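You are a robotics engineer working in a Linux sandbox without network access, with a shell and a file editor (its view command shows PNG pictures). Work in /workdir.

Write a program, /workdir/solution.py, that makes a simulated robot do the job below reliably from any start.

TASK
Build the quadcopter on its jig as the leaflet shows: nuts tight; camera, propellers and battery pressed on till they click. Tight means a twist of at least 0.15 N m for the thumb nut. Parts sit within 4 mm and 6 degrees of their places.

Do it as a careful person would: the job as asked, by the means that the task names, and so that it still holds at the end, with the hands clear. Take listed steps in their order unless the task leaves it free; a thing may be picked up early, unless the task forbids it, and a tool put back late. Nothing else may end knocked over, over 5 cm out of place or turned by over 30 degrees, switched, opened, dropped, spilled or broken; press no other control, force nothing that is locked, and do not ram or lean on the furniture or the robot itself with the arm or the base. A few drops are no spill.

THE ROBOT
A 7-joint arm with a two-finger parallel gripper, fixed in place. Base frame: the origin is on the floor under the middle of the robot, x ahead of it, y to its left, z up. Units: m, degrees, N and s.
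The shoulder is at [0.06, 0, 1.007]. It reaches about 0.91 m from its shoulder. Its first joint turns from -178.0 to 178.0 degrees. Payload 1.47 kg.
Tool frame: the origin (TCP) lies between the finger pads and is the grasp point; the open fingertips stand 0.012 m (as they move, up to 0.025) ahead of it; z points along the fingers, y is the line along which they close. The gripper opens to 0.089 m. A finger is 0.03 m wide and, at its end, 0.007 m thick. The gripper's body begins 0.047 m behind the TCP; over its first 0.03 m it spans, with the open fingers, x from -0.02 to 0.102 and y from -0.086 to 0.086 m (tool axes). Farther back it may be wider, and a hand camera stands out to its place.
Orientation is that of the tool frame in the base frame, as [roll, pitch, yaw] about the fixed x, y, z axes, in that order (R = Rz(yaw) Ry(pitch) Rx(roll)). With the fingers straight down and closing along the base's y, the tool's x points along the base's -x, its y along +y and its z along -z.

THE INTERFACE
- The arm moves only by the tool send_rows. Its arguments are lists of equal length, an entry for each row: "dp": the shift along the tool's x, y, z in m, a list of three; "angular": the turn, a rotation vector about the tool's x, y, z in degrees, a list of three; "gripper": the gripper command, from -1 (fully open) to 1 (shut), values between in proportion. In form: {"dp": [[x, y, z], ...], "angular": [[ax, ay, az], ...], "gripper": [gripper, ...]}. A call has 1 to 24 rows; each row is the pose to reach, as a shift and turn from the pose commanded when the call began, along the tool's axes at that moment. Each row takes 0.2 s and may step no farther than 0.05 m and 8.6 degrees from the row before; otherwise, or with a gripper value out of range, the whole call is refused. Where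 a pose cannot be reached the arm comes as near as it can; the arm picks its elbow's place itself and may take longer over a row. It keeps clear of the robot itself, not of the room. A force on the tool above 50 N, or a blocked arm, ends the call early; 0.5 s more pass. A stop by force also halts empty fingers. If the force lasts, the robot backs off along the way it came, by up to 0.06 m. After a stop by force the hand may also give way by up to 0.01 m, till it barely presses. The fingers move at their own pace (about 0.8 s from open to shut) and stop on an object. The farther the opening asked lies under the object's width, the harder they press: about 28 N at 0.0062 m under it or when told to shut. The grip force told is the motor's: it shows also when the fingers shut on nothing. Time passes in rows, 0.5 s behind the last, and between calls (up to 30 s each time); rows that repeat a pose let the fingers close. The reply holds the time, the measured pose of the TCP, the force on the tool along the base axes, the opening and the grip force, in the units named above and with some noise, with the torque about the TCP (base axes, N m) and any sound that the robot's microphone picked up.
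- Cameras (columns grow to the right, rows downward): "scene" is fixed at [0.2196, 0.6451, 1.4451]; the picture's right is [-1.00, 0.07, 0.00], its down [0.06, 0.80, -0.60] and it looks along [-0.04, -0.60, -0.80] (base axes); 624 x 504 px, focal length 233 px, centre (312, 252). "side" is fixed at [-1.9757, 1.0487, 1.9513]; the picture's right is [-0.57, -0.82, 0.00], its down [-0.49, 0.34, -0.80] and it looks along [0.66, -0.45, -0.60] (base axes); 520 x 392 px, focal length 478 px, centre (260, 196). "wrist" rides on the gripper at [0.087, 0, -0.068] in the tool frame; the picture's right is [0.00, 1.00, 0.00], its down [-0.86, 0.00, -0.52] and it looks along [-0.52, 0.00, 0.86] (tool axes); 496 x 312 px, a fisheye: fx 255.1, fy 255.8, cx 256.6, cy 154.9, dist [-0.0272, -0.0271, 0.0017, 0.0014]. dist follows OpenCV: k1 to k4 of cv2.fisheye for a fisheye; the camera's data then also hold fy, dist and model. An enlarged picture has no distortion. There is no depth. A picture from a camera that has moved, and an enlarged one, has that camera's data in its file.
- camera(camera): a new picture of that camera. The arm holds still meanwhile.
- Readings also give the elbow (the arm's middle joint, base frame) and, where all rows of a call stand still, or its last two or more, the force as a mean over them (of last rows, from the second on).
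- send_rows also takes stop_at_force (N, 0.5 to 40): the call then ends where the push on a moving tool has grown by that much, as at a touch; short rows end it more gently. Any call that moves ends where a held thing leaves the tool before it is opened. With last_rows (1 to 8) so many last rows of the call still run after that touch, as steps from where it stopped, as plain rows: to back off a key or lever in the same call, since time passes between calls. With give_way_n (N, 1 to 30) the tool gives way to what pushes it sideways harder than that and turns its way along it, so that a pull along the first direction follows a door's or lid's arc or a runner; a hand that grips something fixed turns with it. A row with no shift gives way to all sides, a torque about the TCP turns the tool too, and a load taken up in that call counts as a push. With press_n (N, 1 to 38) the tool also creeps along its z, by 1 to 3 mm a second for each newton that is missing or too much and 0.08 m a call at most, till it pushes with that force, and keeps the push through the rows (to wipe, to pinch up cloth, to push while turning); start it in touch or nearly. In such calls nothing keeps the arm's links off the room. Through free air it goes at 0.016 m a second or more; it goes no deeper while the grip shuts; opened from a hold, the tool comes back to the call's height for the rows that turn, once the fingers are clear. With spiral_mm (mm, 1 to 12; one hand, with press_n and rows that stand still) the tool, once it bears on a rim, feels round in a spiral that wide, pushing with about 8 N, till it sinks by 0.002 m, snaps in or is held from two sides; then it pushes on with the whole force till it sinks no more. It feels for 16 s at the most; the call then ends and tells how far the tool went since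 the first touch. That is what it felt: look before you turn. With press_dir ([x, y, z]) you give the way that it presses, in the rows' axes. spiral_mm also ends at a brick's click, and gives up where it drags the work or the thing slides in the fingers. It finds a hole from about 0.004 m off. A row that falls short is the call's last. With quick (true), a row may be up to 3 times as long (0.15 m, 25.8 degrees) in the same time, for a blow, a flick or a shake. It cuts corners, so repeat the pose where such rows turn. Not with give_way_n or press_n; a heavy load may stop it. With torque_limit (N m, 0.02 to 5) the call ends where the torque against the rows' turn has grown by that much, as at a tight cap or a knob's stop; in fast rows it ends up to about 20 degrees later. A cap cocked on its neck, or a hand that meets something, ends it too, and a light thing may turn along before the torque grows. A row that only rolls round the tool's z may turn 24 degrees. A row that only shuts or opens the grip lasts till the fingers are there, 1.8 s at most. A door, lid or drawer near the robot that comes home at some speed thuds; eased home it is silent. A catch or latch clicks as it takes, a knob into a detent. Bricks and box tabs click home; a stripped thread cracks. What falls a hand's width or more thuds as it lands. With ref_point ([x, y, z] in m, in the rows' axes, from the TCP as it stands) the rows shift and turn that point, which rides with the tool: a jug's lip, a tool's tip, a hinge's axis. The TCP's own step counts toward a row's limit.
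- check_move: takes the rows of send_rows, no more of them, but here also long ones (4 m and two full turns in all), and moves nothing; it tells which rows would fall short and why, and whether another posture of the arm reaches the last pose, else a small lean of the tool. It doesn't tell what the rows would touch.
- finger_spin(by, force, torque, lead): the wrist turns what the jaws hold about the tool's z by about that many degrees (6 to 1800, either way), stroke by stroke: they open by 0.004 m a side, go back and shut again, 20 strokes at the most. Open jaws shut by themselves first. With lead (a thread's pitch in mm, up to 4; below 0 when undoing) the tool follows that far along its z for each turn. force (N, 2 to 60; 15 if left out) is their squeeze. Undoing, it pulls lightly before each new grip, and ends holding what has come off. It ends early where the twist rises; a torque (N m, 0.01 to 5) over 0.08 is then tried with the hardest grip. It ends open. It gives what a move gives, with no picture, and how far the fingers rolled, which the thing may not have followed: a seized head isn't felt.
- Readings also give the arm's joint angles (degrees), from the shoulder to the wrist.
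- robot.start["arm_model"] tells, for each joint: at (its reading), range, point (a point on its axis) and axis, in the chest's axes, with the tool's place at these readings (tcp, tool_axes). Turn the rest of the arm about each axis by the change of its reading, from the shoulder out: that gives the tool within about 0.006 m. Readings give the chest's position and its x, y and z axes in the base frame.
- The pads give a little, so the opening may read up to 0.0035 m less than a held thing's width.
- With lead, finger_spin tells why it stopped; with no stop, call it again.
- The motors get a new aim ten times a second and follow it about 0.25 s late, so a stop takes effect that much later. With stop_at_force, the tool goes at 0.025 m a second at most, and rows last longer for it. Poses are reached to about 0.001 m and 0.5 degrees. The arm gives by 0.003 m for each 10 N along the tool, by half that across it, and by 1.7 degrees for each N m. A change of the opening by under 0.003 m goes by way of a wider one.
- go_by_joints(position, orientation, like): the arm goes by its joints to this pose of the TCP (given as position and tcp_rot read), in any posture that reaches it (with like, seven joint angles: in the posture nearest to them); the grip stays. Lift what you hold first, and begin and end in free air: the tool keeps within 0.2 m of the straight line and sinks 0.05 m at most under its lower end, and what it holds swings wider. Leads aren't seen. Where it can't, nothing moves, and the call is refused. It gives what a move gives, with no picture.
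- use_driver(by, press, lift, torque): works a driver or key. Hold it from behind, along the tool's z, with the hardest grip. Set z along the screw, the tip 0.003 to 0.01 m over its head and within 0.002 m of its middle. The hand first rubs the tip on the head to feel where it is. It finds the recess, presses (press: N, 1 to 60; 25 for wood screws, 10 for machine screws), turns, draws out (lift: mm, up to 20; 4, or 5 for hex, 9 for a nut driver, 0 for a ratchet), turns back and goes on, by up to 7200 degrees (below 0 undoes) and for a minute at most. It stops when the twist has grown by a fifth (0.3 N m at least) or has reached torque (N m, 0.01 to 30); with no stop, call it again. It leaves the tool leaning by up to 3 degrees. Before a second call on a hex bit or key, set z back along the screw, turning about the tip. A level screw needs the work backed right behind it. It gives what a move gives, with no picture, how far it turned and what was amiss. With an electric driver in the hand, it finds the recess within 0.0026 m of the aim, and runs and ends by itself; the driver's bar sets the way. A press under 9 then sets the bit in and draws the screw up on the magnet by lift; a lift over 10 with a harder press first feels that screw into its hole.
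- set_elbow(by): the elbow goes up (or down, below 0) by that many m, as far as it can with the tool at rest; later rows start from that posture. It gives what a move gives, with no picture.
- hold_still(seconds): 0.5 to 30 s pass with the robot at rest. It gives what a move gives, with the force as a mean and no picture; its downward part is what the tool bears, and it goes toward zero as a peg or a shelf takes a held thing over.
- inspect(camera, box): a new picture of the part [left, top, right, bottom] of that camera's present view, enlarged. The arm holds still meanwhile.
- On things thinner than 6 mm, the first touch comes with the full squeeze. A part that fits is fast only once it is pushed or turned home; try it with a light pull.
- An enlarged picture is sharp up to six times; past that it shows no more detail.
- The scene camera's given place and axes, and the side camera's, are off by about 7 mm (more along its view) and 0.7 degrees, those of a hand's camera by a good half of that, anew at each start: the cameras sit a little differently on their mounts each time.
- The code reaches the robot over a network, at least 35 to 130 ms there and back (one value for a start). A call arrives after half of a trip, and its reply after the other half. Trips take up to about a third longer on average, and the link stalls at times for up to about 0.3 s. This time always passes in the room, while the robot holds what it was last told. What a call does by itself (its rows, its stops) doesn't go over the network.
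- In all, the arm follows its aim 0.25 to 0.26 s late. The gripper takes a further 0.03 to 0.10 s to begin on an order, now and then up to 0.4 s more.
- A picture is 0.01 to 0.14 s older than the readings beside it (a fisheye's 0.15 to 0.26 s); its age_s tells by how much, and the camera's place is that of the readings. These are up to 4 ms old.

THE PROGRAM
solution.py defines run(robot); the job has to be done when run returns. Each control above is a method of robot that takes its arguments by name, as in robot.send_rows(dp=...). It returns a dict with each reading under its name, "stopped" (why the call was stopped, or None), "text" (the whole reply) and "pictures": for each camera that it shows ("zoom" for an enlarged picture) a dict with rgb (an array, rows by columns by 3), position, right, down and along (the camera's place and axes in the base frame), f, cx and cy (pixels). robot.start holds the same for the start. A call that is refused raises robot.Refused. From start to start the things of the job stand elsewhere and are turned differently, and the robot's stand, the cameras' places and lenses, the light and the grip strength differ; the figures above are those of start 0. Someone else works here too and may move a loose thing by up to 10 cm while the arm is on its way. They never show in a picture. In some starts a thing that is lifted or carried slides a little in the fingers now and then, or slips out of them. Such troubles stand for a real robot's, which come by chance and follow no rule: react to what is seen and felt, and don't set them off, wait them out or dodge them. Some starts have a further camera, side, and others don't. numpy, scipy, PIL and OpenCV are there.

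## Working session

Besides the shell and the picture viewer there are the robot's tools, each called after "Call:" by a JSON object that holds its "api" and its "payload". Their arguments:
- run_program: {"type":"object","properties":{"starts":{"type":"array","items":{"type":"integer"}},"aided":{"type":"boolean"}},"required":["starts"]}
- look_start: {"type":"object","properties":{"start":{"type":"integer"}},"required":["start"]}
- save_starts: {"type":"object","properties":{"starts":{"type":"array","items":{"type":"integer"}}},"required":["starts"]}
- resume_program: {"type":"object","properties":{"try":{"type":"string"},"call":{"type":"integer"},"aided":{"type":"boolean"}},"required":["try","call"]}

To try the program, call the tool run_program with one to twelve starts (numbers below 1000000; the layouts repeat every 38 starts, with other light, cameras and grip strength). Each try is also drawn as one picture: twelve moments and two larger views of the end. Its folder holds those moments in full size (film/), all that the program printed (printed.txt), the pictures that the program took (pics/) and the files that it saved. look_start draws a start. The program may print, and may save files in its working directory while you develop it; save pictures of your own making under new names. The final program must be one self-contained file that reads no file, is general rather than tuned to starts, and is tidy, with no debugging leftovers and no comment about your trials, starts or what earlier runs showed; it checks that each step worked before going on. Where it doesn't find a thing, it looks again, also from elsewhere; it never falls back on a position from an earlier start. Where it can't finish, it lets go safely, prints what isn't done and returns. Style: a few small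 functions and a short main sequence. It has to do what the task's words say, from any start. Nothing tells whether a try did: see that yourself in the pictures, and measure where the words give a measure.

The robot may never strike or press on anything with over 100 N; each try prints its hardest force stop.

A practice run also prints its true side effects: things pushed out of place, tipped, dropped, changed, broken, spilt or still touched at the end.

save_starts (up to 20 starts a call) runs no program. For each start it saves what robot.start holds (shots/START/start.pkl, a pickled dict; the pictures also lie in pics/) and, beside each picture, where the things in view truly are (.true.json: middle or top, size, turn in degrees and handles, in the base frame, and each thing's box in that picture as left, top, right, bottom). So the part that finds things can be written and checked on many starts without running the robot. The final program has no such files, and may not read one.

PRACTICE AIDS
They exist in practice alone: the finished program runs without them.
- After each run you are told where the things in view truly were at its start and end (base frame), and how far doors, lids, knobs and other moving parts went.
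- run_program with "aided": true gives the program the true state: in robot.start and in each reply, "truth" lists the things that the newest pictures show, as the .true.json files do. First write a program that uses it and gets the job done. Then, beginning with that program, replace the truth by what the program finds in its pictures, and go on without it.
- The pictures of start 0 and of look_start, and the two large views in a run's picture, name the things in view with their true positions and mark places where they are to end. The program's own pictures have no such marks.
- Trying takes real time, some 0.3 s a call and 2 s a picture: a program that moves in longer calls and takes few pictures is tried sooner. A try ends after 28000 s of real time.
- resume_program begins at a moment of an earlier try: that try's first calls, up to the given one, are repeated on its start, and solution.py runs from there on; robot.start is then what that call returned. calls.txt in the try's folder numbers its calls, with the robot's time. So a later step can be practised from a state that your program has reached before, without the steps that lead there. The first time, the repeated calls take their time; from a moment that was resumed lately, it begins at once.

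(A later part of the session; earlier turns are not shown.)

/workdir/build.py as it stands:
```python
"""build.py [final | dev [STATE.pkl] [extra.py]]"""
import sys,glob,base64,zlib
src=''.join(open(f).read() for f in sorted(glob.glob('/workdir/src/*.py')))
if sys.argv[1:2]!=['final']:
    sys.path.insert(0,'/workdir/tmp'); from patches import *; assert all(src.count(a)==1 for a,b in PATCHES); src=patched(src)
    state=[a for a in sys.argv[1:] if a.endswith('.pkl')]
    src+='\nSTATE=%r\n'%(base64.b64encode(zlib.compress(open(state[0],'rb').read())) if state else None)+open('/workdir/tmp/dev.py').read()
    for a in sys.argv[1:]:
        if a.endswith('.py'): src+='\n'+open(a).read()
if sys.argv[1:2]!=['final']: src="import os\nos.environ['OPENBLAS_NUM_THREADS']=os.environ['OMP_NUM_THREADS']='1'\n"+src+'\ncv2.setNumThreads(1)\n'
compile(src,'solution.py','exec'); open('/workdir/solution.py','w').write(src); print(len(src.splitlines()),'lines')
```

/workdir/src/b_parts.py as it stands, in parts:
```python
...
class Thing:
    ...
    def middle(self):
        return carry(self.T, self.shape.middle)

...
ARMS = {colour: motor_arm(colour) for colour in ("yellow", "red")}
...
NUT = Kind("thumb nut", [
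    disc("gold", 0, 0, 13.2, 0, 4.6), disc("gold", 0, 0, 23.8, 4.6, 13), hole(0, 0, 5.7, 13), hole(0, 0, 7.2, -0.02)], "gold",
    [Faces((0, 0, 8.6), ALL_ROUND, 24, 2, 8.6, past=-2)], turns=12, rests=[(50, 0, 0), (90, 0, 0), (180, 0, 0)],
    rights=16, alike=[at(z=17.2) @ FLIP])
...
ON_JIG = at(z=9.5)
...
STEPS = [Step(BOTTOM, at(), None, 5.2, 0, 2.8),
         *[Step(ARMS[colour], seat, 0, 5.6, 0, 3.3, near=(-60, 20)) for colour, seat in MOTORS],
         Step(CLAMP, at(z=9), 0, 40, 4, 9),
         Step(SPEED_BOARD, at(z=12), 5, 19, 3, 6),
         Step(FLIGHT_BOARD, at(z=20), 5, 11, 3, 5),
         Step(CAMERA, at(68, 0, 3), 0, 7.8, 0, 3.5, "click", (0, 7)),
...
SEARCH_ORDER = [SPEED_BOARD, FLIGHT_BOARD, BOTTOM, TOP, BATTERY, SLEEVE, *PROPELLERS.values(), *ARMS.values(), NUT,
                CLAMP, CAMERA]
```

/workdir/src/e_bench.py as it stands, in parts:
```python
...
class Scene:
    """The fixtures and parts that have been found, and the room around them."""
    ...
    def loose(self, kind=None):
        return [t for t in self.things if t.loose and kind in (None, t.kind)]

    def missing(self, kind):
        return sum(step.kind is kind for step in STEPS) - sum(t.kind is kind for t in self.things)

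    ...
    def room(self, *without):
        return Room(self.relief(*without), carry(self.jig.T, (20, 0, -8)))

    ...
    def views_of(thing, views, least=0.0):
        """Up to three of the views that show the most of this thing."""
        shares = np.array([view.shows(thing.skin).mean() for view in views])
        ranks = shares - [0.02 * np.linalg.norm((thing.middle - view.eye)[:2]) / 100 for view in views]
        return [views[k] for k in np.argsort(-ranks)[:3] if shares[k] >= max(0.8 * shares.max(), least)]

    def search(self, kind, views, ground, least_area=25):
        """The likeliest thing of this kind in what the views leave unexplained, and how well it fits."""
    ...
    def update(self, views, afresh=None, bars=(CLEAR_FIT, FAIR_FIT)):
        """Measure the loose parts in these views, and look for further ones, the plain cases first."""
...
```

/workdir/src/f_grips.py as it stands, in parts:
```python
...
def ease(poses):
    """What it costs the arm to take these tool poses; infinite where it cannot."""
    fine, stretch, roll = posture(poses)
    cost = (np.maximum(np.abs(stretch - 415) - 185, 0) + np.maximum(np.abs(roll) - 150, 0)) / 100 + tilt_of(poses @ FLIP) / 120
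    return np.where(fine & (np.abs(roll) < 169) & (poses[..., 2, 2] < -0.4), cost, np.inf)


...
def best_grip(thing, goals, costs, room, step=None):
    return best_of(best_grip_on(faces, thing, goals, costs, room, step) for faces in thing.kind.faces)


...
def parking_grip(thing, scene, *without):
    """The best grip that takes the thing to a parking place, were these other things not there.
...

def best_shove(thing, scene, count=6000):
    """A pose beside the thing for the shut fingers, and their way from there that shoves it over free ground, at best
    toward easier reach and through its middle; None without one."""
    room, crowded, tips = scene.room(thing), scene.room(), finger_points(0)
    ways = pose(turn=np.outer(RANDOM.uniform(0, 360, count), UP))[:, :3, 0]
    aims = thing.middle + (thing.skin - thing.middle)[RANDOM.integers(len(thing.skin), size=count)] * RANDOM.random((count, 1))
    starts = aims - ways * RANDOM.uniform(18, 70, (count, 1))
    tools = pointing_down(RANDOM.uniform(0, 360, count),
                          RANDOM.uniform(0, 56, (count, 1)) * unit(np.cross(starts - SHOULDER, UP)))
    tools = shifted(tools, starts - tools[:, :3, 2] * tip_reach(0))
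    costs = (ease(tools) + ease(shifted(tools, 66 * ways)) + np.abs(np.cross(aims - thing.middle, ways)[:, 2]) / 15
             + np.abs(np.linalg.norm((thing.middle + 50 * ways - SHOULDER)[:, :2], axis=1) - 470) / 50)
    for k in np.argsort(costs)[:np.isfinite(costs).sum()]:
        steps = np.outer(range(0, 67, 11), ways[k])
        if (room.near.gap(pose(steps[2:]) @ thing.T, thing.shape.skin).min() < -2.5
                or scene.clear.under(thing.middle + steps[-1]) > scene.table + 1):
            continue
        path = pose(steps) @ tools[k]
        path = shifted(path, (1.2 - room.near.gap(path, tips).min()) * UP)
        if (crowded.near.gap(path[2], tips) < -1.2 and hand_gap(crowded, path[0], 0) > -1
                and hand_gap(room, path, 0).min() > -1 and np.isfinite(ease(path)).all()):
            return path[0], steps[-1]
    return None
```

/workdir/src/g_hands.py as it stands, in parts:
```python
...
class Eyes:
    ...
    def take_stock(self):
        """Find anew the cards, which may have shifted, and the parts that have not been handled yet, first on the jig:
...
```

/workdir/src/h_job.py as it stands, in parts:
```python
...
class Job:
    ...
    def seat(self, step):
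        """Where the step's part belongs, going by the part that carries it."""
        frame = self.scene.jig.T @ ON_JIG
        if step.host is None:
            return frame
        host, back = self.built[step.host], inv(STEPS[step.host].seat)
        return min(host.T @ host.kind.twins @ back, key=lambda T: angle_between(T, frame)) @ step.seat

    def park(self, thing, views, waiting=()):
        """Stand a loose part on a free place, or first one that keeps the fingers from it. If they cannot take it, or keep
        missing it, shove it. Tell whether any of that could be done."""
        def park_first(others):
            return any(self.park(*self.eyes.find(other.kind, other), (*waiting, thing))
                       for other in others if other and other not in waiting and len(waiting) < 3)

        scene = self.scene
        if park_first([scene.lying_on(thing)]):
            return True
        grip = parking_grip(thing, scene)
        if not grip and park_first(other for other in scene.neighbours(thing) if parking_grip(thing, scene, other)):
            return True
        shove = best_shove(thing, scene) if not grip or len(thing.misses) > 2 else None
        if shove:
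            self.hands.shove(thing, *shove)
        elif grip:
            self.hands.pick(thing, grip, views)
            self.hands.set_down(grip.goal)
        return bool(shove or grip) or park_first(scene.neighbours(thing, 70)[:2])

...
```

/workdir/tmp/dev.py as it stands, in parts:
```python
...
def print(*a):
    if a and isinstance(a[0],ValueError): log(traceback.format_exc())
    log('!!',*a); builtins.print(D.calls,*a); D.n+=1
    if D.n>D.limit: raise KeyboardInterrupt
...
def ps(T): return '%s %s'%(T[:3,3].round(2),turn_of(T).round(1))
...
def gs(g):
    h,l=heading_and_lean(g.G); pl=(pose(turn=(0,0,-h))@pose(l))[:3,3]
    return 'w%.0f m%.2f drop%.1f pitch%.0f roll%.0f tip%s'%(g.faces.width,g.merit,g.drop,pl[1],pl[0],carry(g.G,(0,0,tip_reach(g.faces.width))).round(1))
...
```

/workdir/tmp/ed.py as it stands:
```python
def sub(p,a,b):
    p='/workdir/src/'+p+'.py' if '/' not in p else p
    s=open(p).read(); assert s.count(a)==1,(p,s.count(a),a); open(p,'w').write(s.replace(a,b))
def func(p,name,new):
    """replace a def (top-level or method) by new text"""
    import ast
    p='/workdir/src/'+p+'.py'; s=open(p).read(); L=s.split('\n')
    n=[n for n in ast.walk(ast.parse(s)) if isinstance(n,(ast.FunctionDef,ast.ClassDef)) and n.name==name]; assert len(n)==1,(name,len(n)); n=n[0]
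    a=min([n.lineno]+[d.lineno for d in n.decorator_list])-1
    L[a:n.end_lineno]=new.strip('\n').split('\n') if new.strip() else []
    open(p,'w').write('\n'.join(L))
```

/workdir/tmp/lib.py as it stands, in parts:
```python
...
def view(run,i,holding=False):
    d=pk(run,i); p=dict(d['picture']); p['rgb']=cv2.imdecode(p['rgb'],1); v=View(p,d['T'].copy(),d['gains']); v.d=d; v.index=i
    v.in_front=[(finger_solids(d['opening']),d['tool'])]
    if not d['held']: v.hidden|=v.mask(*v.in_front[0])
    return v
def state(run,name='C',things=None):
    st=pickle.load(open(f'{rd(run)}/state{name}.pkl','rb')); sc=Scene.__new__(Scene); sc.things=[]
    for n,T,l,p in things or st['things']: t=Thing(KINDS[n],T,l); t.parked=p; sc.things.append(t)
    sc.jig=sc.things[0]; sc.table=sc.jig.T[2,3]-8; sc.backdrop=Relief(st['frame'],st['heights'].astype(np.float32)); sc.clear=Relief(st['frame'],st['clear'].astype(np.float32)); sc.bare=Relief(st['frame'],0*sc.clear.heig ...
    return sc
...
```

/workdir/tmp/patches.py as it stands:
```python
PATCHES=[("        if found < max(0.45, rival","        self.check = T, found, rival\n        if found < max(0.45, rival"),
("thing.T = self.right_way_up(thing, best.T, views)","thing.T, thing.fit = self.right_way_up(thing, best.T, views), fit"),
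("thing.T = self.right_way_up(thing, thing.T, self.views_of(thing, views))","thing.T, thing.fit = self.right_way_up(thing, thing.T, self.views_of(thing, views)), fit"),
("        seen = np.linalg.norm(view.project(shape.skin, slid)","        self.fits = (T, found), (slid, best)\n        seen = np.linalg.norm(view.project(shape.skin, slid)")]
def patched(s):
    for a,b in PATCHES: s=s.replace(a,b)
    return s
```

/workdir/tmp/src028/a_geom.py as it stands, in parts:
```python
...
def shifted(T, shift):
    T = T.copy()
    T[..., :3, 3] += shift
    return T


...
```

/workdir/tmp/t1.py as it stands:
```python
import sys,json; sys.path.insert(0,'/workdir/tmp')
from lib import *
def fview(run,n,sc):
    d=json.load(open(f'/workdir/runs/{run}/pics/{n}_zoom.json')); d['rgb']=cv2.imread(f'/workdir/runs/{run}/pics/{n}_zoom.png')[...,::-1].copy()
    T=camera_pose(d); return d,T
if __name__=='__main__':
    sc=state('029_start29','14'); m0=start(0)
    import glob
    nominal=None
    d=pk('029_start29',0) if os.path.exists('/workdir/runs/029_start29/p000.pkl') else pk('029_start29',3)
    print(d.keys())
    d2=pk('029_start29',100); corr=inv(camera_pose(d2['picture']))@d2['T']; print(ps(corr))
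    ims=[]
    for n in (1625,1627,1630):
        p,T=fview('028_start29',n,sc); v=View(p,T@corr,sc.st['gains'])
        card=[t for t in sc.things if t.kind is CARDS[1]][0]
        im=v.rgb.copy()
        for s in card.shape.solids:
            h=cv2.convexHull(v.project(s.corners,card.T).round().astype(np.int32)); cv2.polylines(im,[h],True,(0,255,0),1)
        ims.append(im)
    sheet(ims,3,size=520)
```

```bash
cd /workdir/tmp; python - <<'E'
from ed import *
sub('f_grips','''def best_shove(thing, scene, count=6000):''','''def best_shove(thing, scene, stroke, count=6000):''')
sub('f_grips','''ease(shifted(tools, 66 * ways))''','''ease(shifted(tools, stroke * ways))''')
sub('f_grips','''range(0, 67, 11)''','''range(0, stroke + 1, 11)''')
sub('h_job','''        shove = best_shove(thing, scene) if not grip or len(thing.misses) > 2 else None
''','''        shove = (not grip or len(thing.misses) > 2) and (best_shove(thing, scene, 66) or best_shove(thing, scene, 33))
''')
E
grep -n "best_shove" ../src/*.py dev.py patches.py fake.py
cat > t13.py <<'E'
from t1 import *
s2=state('029_start36','C'); s2.things=[t for t in s2.things if not t.loose]; vs=[view('029_start36',i) for i in [3]+list(range(15,30))]
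s2.update(vs); print([k.name for k in SEARCH_ORDER if s2.missing(k)])
for t in s2.loose(ARMS['yellow']):
    print(ps(t.T))
    for st in STEPS:
        if st.kind is t.kind:
            goals=s2.jig.T@ON_JIG@st.seat@st.kind.twins; t0=time.time()
            print(gs(best_grip(t,goals,np.zeros(1),s2.room(t),st)),time.time()-t0)
    t0=time.time(); print('park',gs(parking_grip(t,s2)),time.time()-t0)
E
timeout 550 python t13.py
```

```text
../src/f_grips.py:180:def best_shove(thing, scene, stroke, count=6000):
../src/h_job.py:39:        shove = (not grip or len(thing.misses) > 2) and (best_shove(thing, scene, 66) or best_shove(thing, scene, 33))
['yellow motor arm']
[562.41 119.1  739.38] [  -0.5    0.6 -138.8]
w14 m1.03 drop0.0 pitch0 roll0 tip[-60.    0.    2.2] 0.5745372772216797
w14 m1.14 drop0.0 pitch0 roll0 tip[-60.    0.    1.3] 0.04188847541809082
park w14 m1.05 drop0.0 pitch0 roll0 tip[-60.    0.    1.3] 0.8269412517547607
```

```bash
cd /workdir/tmp; (timeout 560 python fake.py 025_start76 1 0.1 | tail -15); awk 'length>130{print FILENAME": "FNR}' ../src/*.py; nproc
```

```text
pick sleeve w12 m1.09 drop0.0 pitch0 roll0 tip[ 0.   0.  12.4]
pick thumb nut w24 m0.92 drop0.0 pitch0 roll0 tip[0.  0.  6.3]
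pick red motor arm w14 m0.80 drop0.0 pitch0 roll0 tip[-60.    0.    0.8]
pick bottom plate w58 m1.34 drop0.0 pitch0 roll0 tip[11.  0. -4.]
the bottom plate has moved
pick bottom plate w58 m1.36 drop0.0 pitch0 roll0 tip[11.  0. -4.]
the fingers met something at the bottom plate
2Traceback (most recent call last):
  File "/workdir/tmp/fake.py", line 35, in <module>
    r=Fake(); run(r); print('calls',r.n,'time',r.t)
              ~~~^^^
  File "h_job", line 183, in run
  File "h_job", line 147, in build
  File "h_job", line 164, in keep_trying
  File "h_job", line 139, in advance
  File "h_job", line 116, in fit
  File "h_job", line 66, in make_room
  File "g_hands", line 121, in take_stock
  File "e_bench", line 47, in find_cards
AttributeError: 'V' object has no attribute 'cells'
```

```bash
cd /workdir/tmp; cat fake.py; cat t11.py; echo ----; cat t12.py; grep -n RANDOM ../src/a_geom.py; sed -n 48,70p ../src/e_bench.py
```

```text
"""kinematic smoke test of the job logic, with vision stubbed"""
import sys,pickle,random; sys.path.insert(0,'/workdir/tmp')
from lib import *
random.seed(int(sys.argv[2])); P=float(sys.argv[3])
class Fake:
    class Refused(Exception): pass
    def __init__(s):
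        s.start=start(0); s.T=shifted(pointing_down(0),(420,0,1000)); s.o=89; s.n=0; s.t=0; s.j1=0; s.w=0; s.total=0
    def reply(s,stopped=None,text=''):
        s.n+=1; r=posture(s.T)[2]; s.w=s.w+wrap(r-s.w)
        return {'time_s':s.t,'position':s.T[:3,3]/1000,'tcp_rot':Rotation.from_matrix(s.T[:3,:3]).as_euler('xyz',degrees=True),'opening':s.o/1000,'grip_force':25,'ft_force':[0,0,3.0*(random.random()<.1)],'moment':[0,0,0],
          'joint angles':[170 if random.random()<.01 else 0,0,0,0,0,0,s.w],'text':text,'stopped':stopped,'elbow':[.06,0,1.3]}
    def send_rows(s,dp,angular,gripper,**k):
        assert 1<=len(dp)<=24,len(dp); A=s.T; prev=np.eye(4); s.t+=.5+.2*len(dp); stop=None
        for d,a in zip(dp,angular):
            R=pose(np.array(d)*1000,a); lim=24 if not np.any(d) and not np.any(a[:2]) else 8.6
            assert distance(R,prev)<=50 and angle_between(R,prev)<=lim,(distance(R,prev),angle_between(R,prev)); prev=R; s.T=A@R; s.w=s.w+wrap(posture(s.T)[2]-s.w)
            if 'stop_at_force' in k and random.random()<P/5: stop='touch'; break
            if k.get('torque_limit',0)>.205 and random.random()<.3: stop='torque'; break
        s.o=max((1-gripper[-1])/2*89,WIDTH[0] if gripper[-1]==1 else 0)
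        return s.reply(stop,'heard: snap' if k.get('stop_at_force',0)>8 and random.random()<.4 else '')
    def go_by_joints(s,position,orientation,like): s.T=pose(np.array(position)*1000,Rotation.from_euler('xyz',orientation,degrees=True).as_rotvec(degrees=True)); s.w=posture(s.T)[2]; return s.reply()
    def set_elbow(s,by): return s.reply()
WIDTH=[0]
_pick=Hands.pick
def pick(s,t,g,v): WIDTH[0]=g.faces.width; print('pick',t.kind.name,gs(g)); return _pick(s,t,g,v)
Hands.pick=pick
class V: 
    def __init__(s,T): s.eye=(T@HAND_CAMERA)[:3,3]
Eyes.snap=lambda s,*a,**k:V(s.arm.T)
def survey(s): s.scene=state(sys.argv[1]); s.arm.note(s.arm.robot.reply()); return True
Eyes.survey=survey; Scene.update=lambda *a,**k:None; Scene.confirm=lambda *a:random.random()>P; Scene.seated=lambda *a:random.random()>P
Eyes.study=lambda s,t:s.two_looks(t.middle,t.shape.radius+42)
Hands.measure_held=lambda s:0
r=Fake(); run(r); print('calls',r.n,'time',r.t)
import sys,glob,re; sys.path.insert(0,'/workdir/tmp')
from lib import *
cv2.setNumThreads(1)
G=best_grip.__globals__
mode=sys.argv[1]
if 'p' in mode: G['PITCHES']=(0, *[s * p for p in (6, 12, 20, 28, 36, 45, 55, 68, 80, 90, 112, 126, 132, 145, 156) for s in SIGNS])
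for run,places in ('026_start79',[(17,225),(69,114),(19,257),(20,172),(100,-150)]),('026_start101',[(60,130),(-60,-130),(150,40),(0,250)]):
  sc=state(run,'13')
  for x,y in places:
    nut=sc.loose(NUT)[0]; P=carry(sc.jig.T,(x,y,0)); z=sc.relief(nut).under(P)
    nut.T=shifted(FLIP,(P[0],P[1],z+13)); room=sc.room(nut); out=[]; t0=time.time()
    for tilt in (90,102,110):
        ways=pose(turn=[(tilt,0,0)]); lowest=carry(ways,NUT.shape.corners)[...,2].min(1)
        ways=shifted(ways,-carry(ways,NUT.shape.middle)*[1,1,0]-np.outer(lowest,UP))
        goals,costs=parking_places(nut,sc,ways)
        gg=[best_grip(nut,goals@W,costs,room) for W in NUT.twins[:6]]; g=max(filter(None,gg),key=lambda g:g.merit,default=None)
        out.append('%d: %d %s'%(tilt,sum(map(bool,gg)),'-' if not g else gs(g).split('tip')[0][4:]))
    print(run[4:],x,y,round(np.linalg.norm((P-SHOULDER)[:2])),' | '.join(out),'%.1f'%(time.time()-t0),flush=True)
----
import sys,glob,re; sys.path.insert(0,'/workdir/tmp')
from lib import *
cv2.setNumThreads(1)
run,places=[('026_start79',[(17,225),(69,114),(19,257),(20,172),(100,-150),(-130,0)]),('026_start101',[(60,130),(-60,-130),(150,40),(0,250),(-130,100)])][int(sys.argv[1])]
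sc=state(run,'13')
for x,y in places:
    nut=sc.loose(NUT)[0]; P=carry(sc.jig.T,(x,y,0)); z=sc.relief(nut).under(P); nut.parked=0
    nut.T=shifted(FLIP,(P[0],P[1],z+13)); out=[]; t0=time.time()
    for k in range(5):
        g=parking_grip(nut,sc)
        if not g: out.append('None'); break
        t=tilt_of(g.goal); out.append('t%.0f r%.0f %s'%(t,np.linalg.norm((g.goal[:3,3]-SHOULDER)[:2]),gs(g).split('tip')[0].split('drop')[1]))
        nut.T=g.goal; nut.parked+=1
        if t<40: break
        if t<130:
            ways=pose(turn=(90,0,0)); h=bearing(g.goal[:3,2]); T=pose(turn=(0,0,h+90))@ways; m=carry(g.goal,NUT.shape.middle); nut.T=shifted(T,(m[0],m[1],sc.relief(nut).under(m)+11.9)-carry(T,NUT.shape.middle))
    print(run[4:],x,y,round(np.linalg.norm((P-SHOULDER)[:2])),' | '.join(out),'%.1f'%(time.time()-t0),flush=True)
            tan += shown * (view.planes[COLOURS.index("tan")][cells] / 255 - view.planes[COLOURS.index("table")][cells] / 255)
            count += shown
        for kind, side in itertools.product(CARDS, SIGNS):
            inside = np.pad(np.ones(((kind.shape.high - kind.shape.low)[:2] / 3).round().astype(int), np.float32), 5)
            template = (2 * inside - 1) * (1 - cv2.erode(inside, np.ones((15, 15))))
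            fits = cv2.matchTemplate((tan / np.maximum(count, 1)).reshape(size), template, cv2.TM_CCORR)
            fits *= side * np.linspace(-1, 1, fits.shape[1]) > 0
            x, y = 3 * (np.unravel_index(fits.argmax(), fits.shape) + (np.array(template.shape) - 1) / 2)
            found = fits.max() / np.abs(template).sum(), kind, frame @ at(x, y, -6)
            best[kind, side] = max(best.get((kind, side), found), found, key=lambda b: b[0])
    pair = max(([best[key] for key in zip(CARDS, sides)] for sides in (SIGNS, SIGNS[::-1])), key=lambda p: p[0][0] + p[1][0])
    return [Thing(kind, refine(kind.shape, T, views, FLAT)[0], loose=False) for fit, kind, T in pair if fit > 0.4]


def table_mask(views, frame, things):
    """Which cells of a 2 mm grid show bare bench top, which mostly card, and which may be hidden by known things."""
    points, size = grid_points(frame, GRID[1], 2)
    bare, covered = np.zeros((2, len(points)), bool)
    tan = np.zeros(len(points))
    for view in views:
        cells, shown = view.cells(view.project(points)), view.shows(points)
        table = (view.planes[COLOURS.index("table")] > 100).astype(np.uint8)
        bare |= shown & (cv2.morphologyEx(table, cv2.MORPH_OPEN, np.ones((3, 3)))[cells] > 0)
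```

```bash
cd /workdir/tmp; python - <<'E'
s=open('fake.py').read()
s=s.replace("Hands.measure_held=lambda s:0","Hands.measure_held=lambda s:0\nEyes.take_stock.__globals__['find_cards']=lambda *a:[]")
open('fake.py','w').write(s)
E
grep -n "RANDOM =" ../src/*.py
cat > t13.py <<'E'
from t1 import *
s2=state('029_start36','C'); vs=[view('029_start36',i) for i in [3]+list(range(15,30))]
print([(t.kind.name,t.middle.round()) for t in s2.loose() if t.kind in (NUT,ARMS['yellow'])],[k.name for k in SEARCH_ORDER if s2.missing(k)])
ground=s2.ground()
for rep in range(4):
  for nut in s2.loose(NUT):
    seeing=s2.views_of(nut,vs,0.75)
    s2.things.remove(nut); t0=time.time()
    arm,fit=s2.search(ARMS['yellow'],seeing,ground); s2.things.append(nut)
    print(nut.middle.round(),[v.index for v in seeing],arm and ps(arm.T),round(fit,2),round(time.time()-t0,1))
    if arm and fit>0.68: good=arm
t=good; s2.things=[o for o in s2.things if not (o.kind is NUT and math.dist(o.middle[:2],t.T[:2,3])<15)]+[t]
for st in STEPS:
        if st.kind is t.kind:
            goals=s2.jig.T@ON_JIG@st.seat@st.kind.twins; t0=time.time()
            print(gs(best_grip(t,goals,np.zeros(1),s2.room(t),st)),time.time()-t0)
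t0=time.time(); print('park',gs(parking_grip(t,s2)),time.time()-t0)
E
(timeout 560 python fake.py 025_start76 1 0.1 | tail -5) & timeout 550 python t13.py; wait
```

```text
../src/d_vision.py:9:RANDOM = np.random.default_rng(0)
[('yellow motor arm', array([591., 144., 754.])), ('thumb nut', array([ 431., -193.,  754.])), ('thumb nut', array([289.,  -4., 758.]))] ['yellow motor arm']
[ 431. -193.  754.] [3, 22, 17] None 0 0.2
[289.  -4. 758.] [16, 17] [288.57  -3.72 746.63] [  0.5   0.2 -37.8] 0.73 0.4
[ 431. -193.  754.] [3, 22, 17] [496.21 -22.16 761.07] [111.2   9.1  -9.4] 0.27 0.1
[289.  -4. 758.] [16, 17] [288.53  -3.75 746.56] [  0.1   0.3 -37.8] 0.73 0.3
[ 431. -193.  754.] [3, 22, 17] [493.08 -25.14 759.71] [  18.7  144.8 -100.2] 0.14 0.1
[289.  -4. 758.] [16, 17] [288.53  -3.74 746.58] [  0.2   0.3 -37.8] 0.73 0.4
[ 431. -193.  754.] [3, 22, 17] None 0 0.1
[289.  -4. 758.] [16, 17] [288.54  -3.73 746.57] [  0.4   0.2 -37.8] 0.73 0.4
w14 m0.03 drop0.0 pitch28 roll0 tip[-43.3   0.    8.1] 0.5692732334136963
w14 m0.08 drop0.0 pitch28 roll0 tip[-57.4   0.    7.9] 0.04494071006774902
park w24 m0.16 drop0.0 pitch12 roll-0 tip[-0.6 -0.4 11.2] 0.7748370170593262
no yellow motor arm was found
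no yellow motor arm was found
no yellow motor arm was found
not done: yellow motor arm, red motor arm, red motor arm, yellow motor arm, clamp plate, speed controller, flight controller, camera, sleeve, sleeve, top plate, thumb nut, thumb nut, yellow propeller, red propeller, red propeller, yellow propeller, battery, tightening the nuts
calls 914 time 2149.8999999999965
```

```bash
cd /workdir/tmp; cat > t14.py <<'E'
from t1 import *
cv2.setNumThreads(1)
vs=[view('029_start36',i) for i in [3]+list(range(15,30))]
G=Scene.search.__globals__
G['RANDOM']=np.random.default_rng(int(sys.argv[1]))
_s=Scene.search
def search(self,kind,*a,**k):
    r=_s(self,kind,*a,**k)
    if kind in (NUT,ARMS['yellow']) and r[0]: print('   ',kind.name,r[0].T[:3,3].round(),round(r[1],2),[v.index for v in a[0]][:4])
    return r
Scene.search=search
for rep in range(2):
    s2=state('029_start36','C'); s2.things=[t for t in s2.things if not t.loose]
    s2.update(vs); print([k.name for k in SEARCH_ORDER if s2.missing(k)],[(t.kind.name,t.middle.round()) for t in s2.loose() if math.dist(t.middle[:2],(289,-4))<70])
E
timeout 550 python t14.py 0 > o0.txt & timeout 550 python t14.py 1 > o1.txt; wait; cat o0.txt o1.txt
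```

```text
    yellow motor arm [562. 119. 739.] 0.81 [3, 15, 16, 17]
    yellow motor arm [289.  -3. 747.] 0.73 [3, 15, 16, 17]
    thumb nut [ 251. -404.  740.] 1.0 [3, 15, 16, 17]
    thumb nut [ 429. -195.  749.] 0.87 [3, 15, 16, 17]
    yellow motor arm [ 380. -294.  755.] 0.43 [18, 19]
    yellow motor arm [290.  -5. 745.] 0.63 [3, 22, 17]
    yellow motor arm [288.  -1. 746.] 0.55 [3, 15, 16, 17]
    yellow motor arm [ 379. -301.  754.] 0.42 [18, 19]
    yellow motor arm [288.  -2. 747.] 0.62 [3, 22, 17]
['yellow motor arm'] []
    yellow motor arm [562. 119. 739.] 0.81 [3, 15, 16, 17]
    yellow motor arm [289.  -4. 747.] 0.72 [3, 15, 16, 17]
    thumb nut [ 252. -403.  739.] 1.01 [3, 15, 16, 17]
    thumb nut [ 429. -194.  749.] 0.87 [3, 15, 16, 17]
    yellow motor arm [ 401. -300.  762.] 0.38 [18, 19]
    yellow motor arm [290.  -6. 746.] 0.63 [3, 22, 17]
    yellow motor arm [289.  -4. 747.] 0.73 [3, 15, 16, 17]
[] [('yellow motor arm', array([258.,  20., 762.]))]
    yellow motor arm [562. 119. 739.] 0.81 [3, 15, 16, 17]
    yellow motor arm [289.  -4. 747.] 0.73 [3, 15, 16, 17]
    thumb nut [ 251. -404.  740.] 1.0 [3, 15, 16, 17]
    thumb nut [ 429. -194.  749.] 0.87 [3, 15, 16, 17]
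    yellow motor arm [ 363. -304.  764.] 0.52 [18, 19]
    yellow motor arm [289.  -4. 748.] 0.64 [3, 22, 17]
    yellow motor arm [289.  -3. 747.] 0.72 [3, 15, 16, 17]
[] [('yellow motor arm', array([258.,  19., 764.]))]
    yellow motor arm [562. 119. 739.] 0.81 [3, 15, 16, 17]
    yellow motor arm [289.  -4. 747.] 0.73 [3, 15, 16, 17]
    thumb nut [ 251. -404.  740.] 0.99 [3, 15, 16, 17]
    thumb nut [ 429. -195.  749.] 0.87 [3, 15, 16, 17]
    yellow motor arm [ 378. -297.  757.] 0.42 [18, 19]
    yellow motor arm [290.  -5. 746.] 0.63 [3, 22, 17]
    yellow motor arm [289.  -4. 747.] 0.73 [3, 15, 16, 17]
[] [('yellow motor arm', array([258.,  20., 762.]))]
```

```bash
cd /workdir/tmp; python - <<'E'
s=open('fake.py').read()
s=s.replace("Eyes.take_stock.__globals__['find_cards']=lambda *a:[]","Eyes.take_stock=lambda s:None")
open('fake.py','w').write(s)
E
(timeout 400 python fake.py 025_start76 1 0.1 | tail -3) & (timeout 400 python fake.py 029_start31 2 0.15 | tail -3); wait; cd ..; python build.py && python -c "import solution" && cp -r src tmp/src030
```

```text
pick yellow propeller w14 m0.56 drop0.0 pitch0 roll0 tip[0. 0. 3.]
pick battery w30 m0.91 drop0.0 pitch20 roll0 tip[ 0.2 -0.  11.5]
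calls 671 time 1260.4000000000028
pick yellow propeller w14 m1.53 drop0.0 pitch0 roll0 tip[ 5.  -0.   1.8]
pick battery w54 m0.48 drop0.0 pitch20 roll0 tip[-0.  -1.5 16. ]
calls 873 time 1685.0000000000077
2242 lines
```

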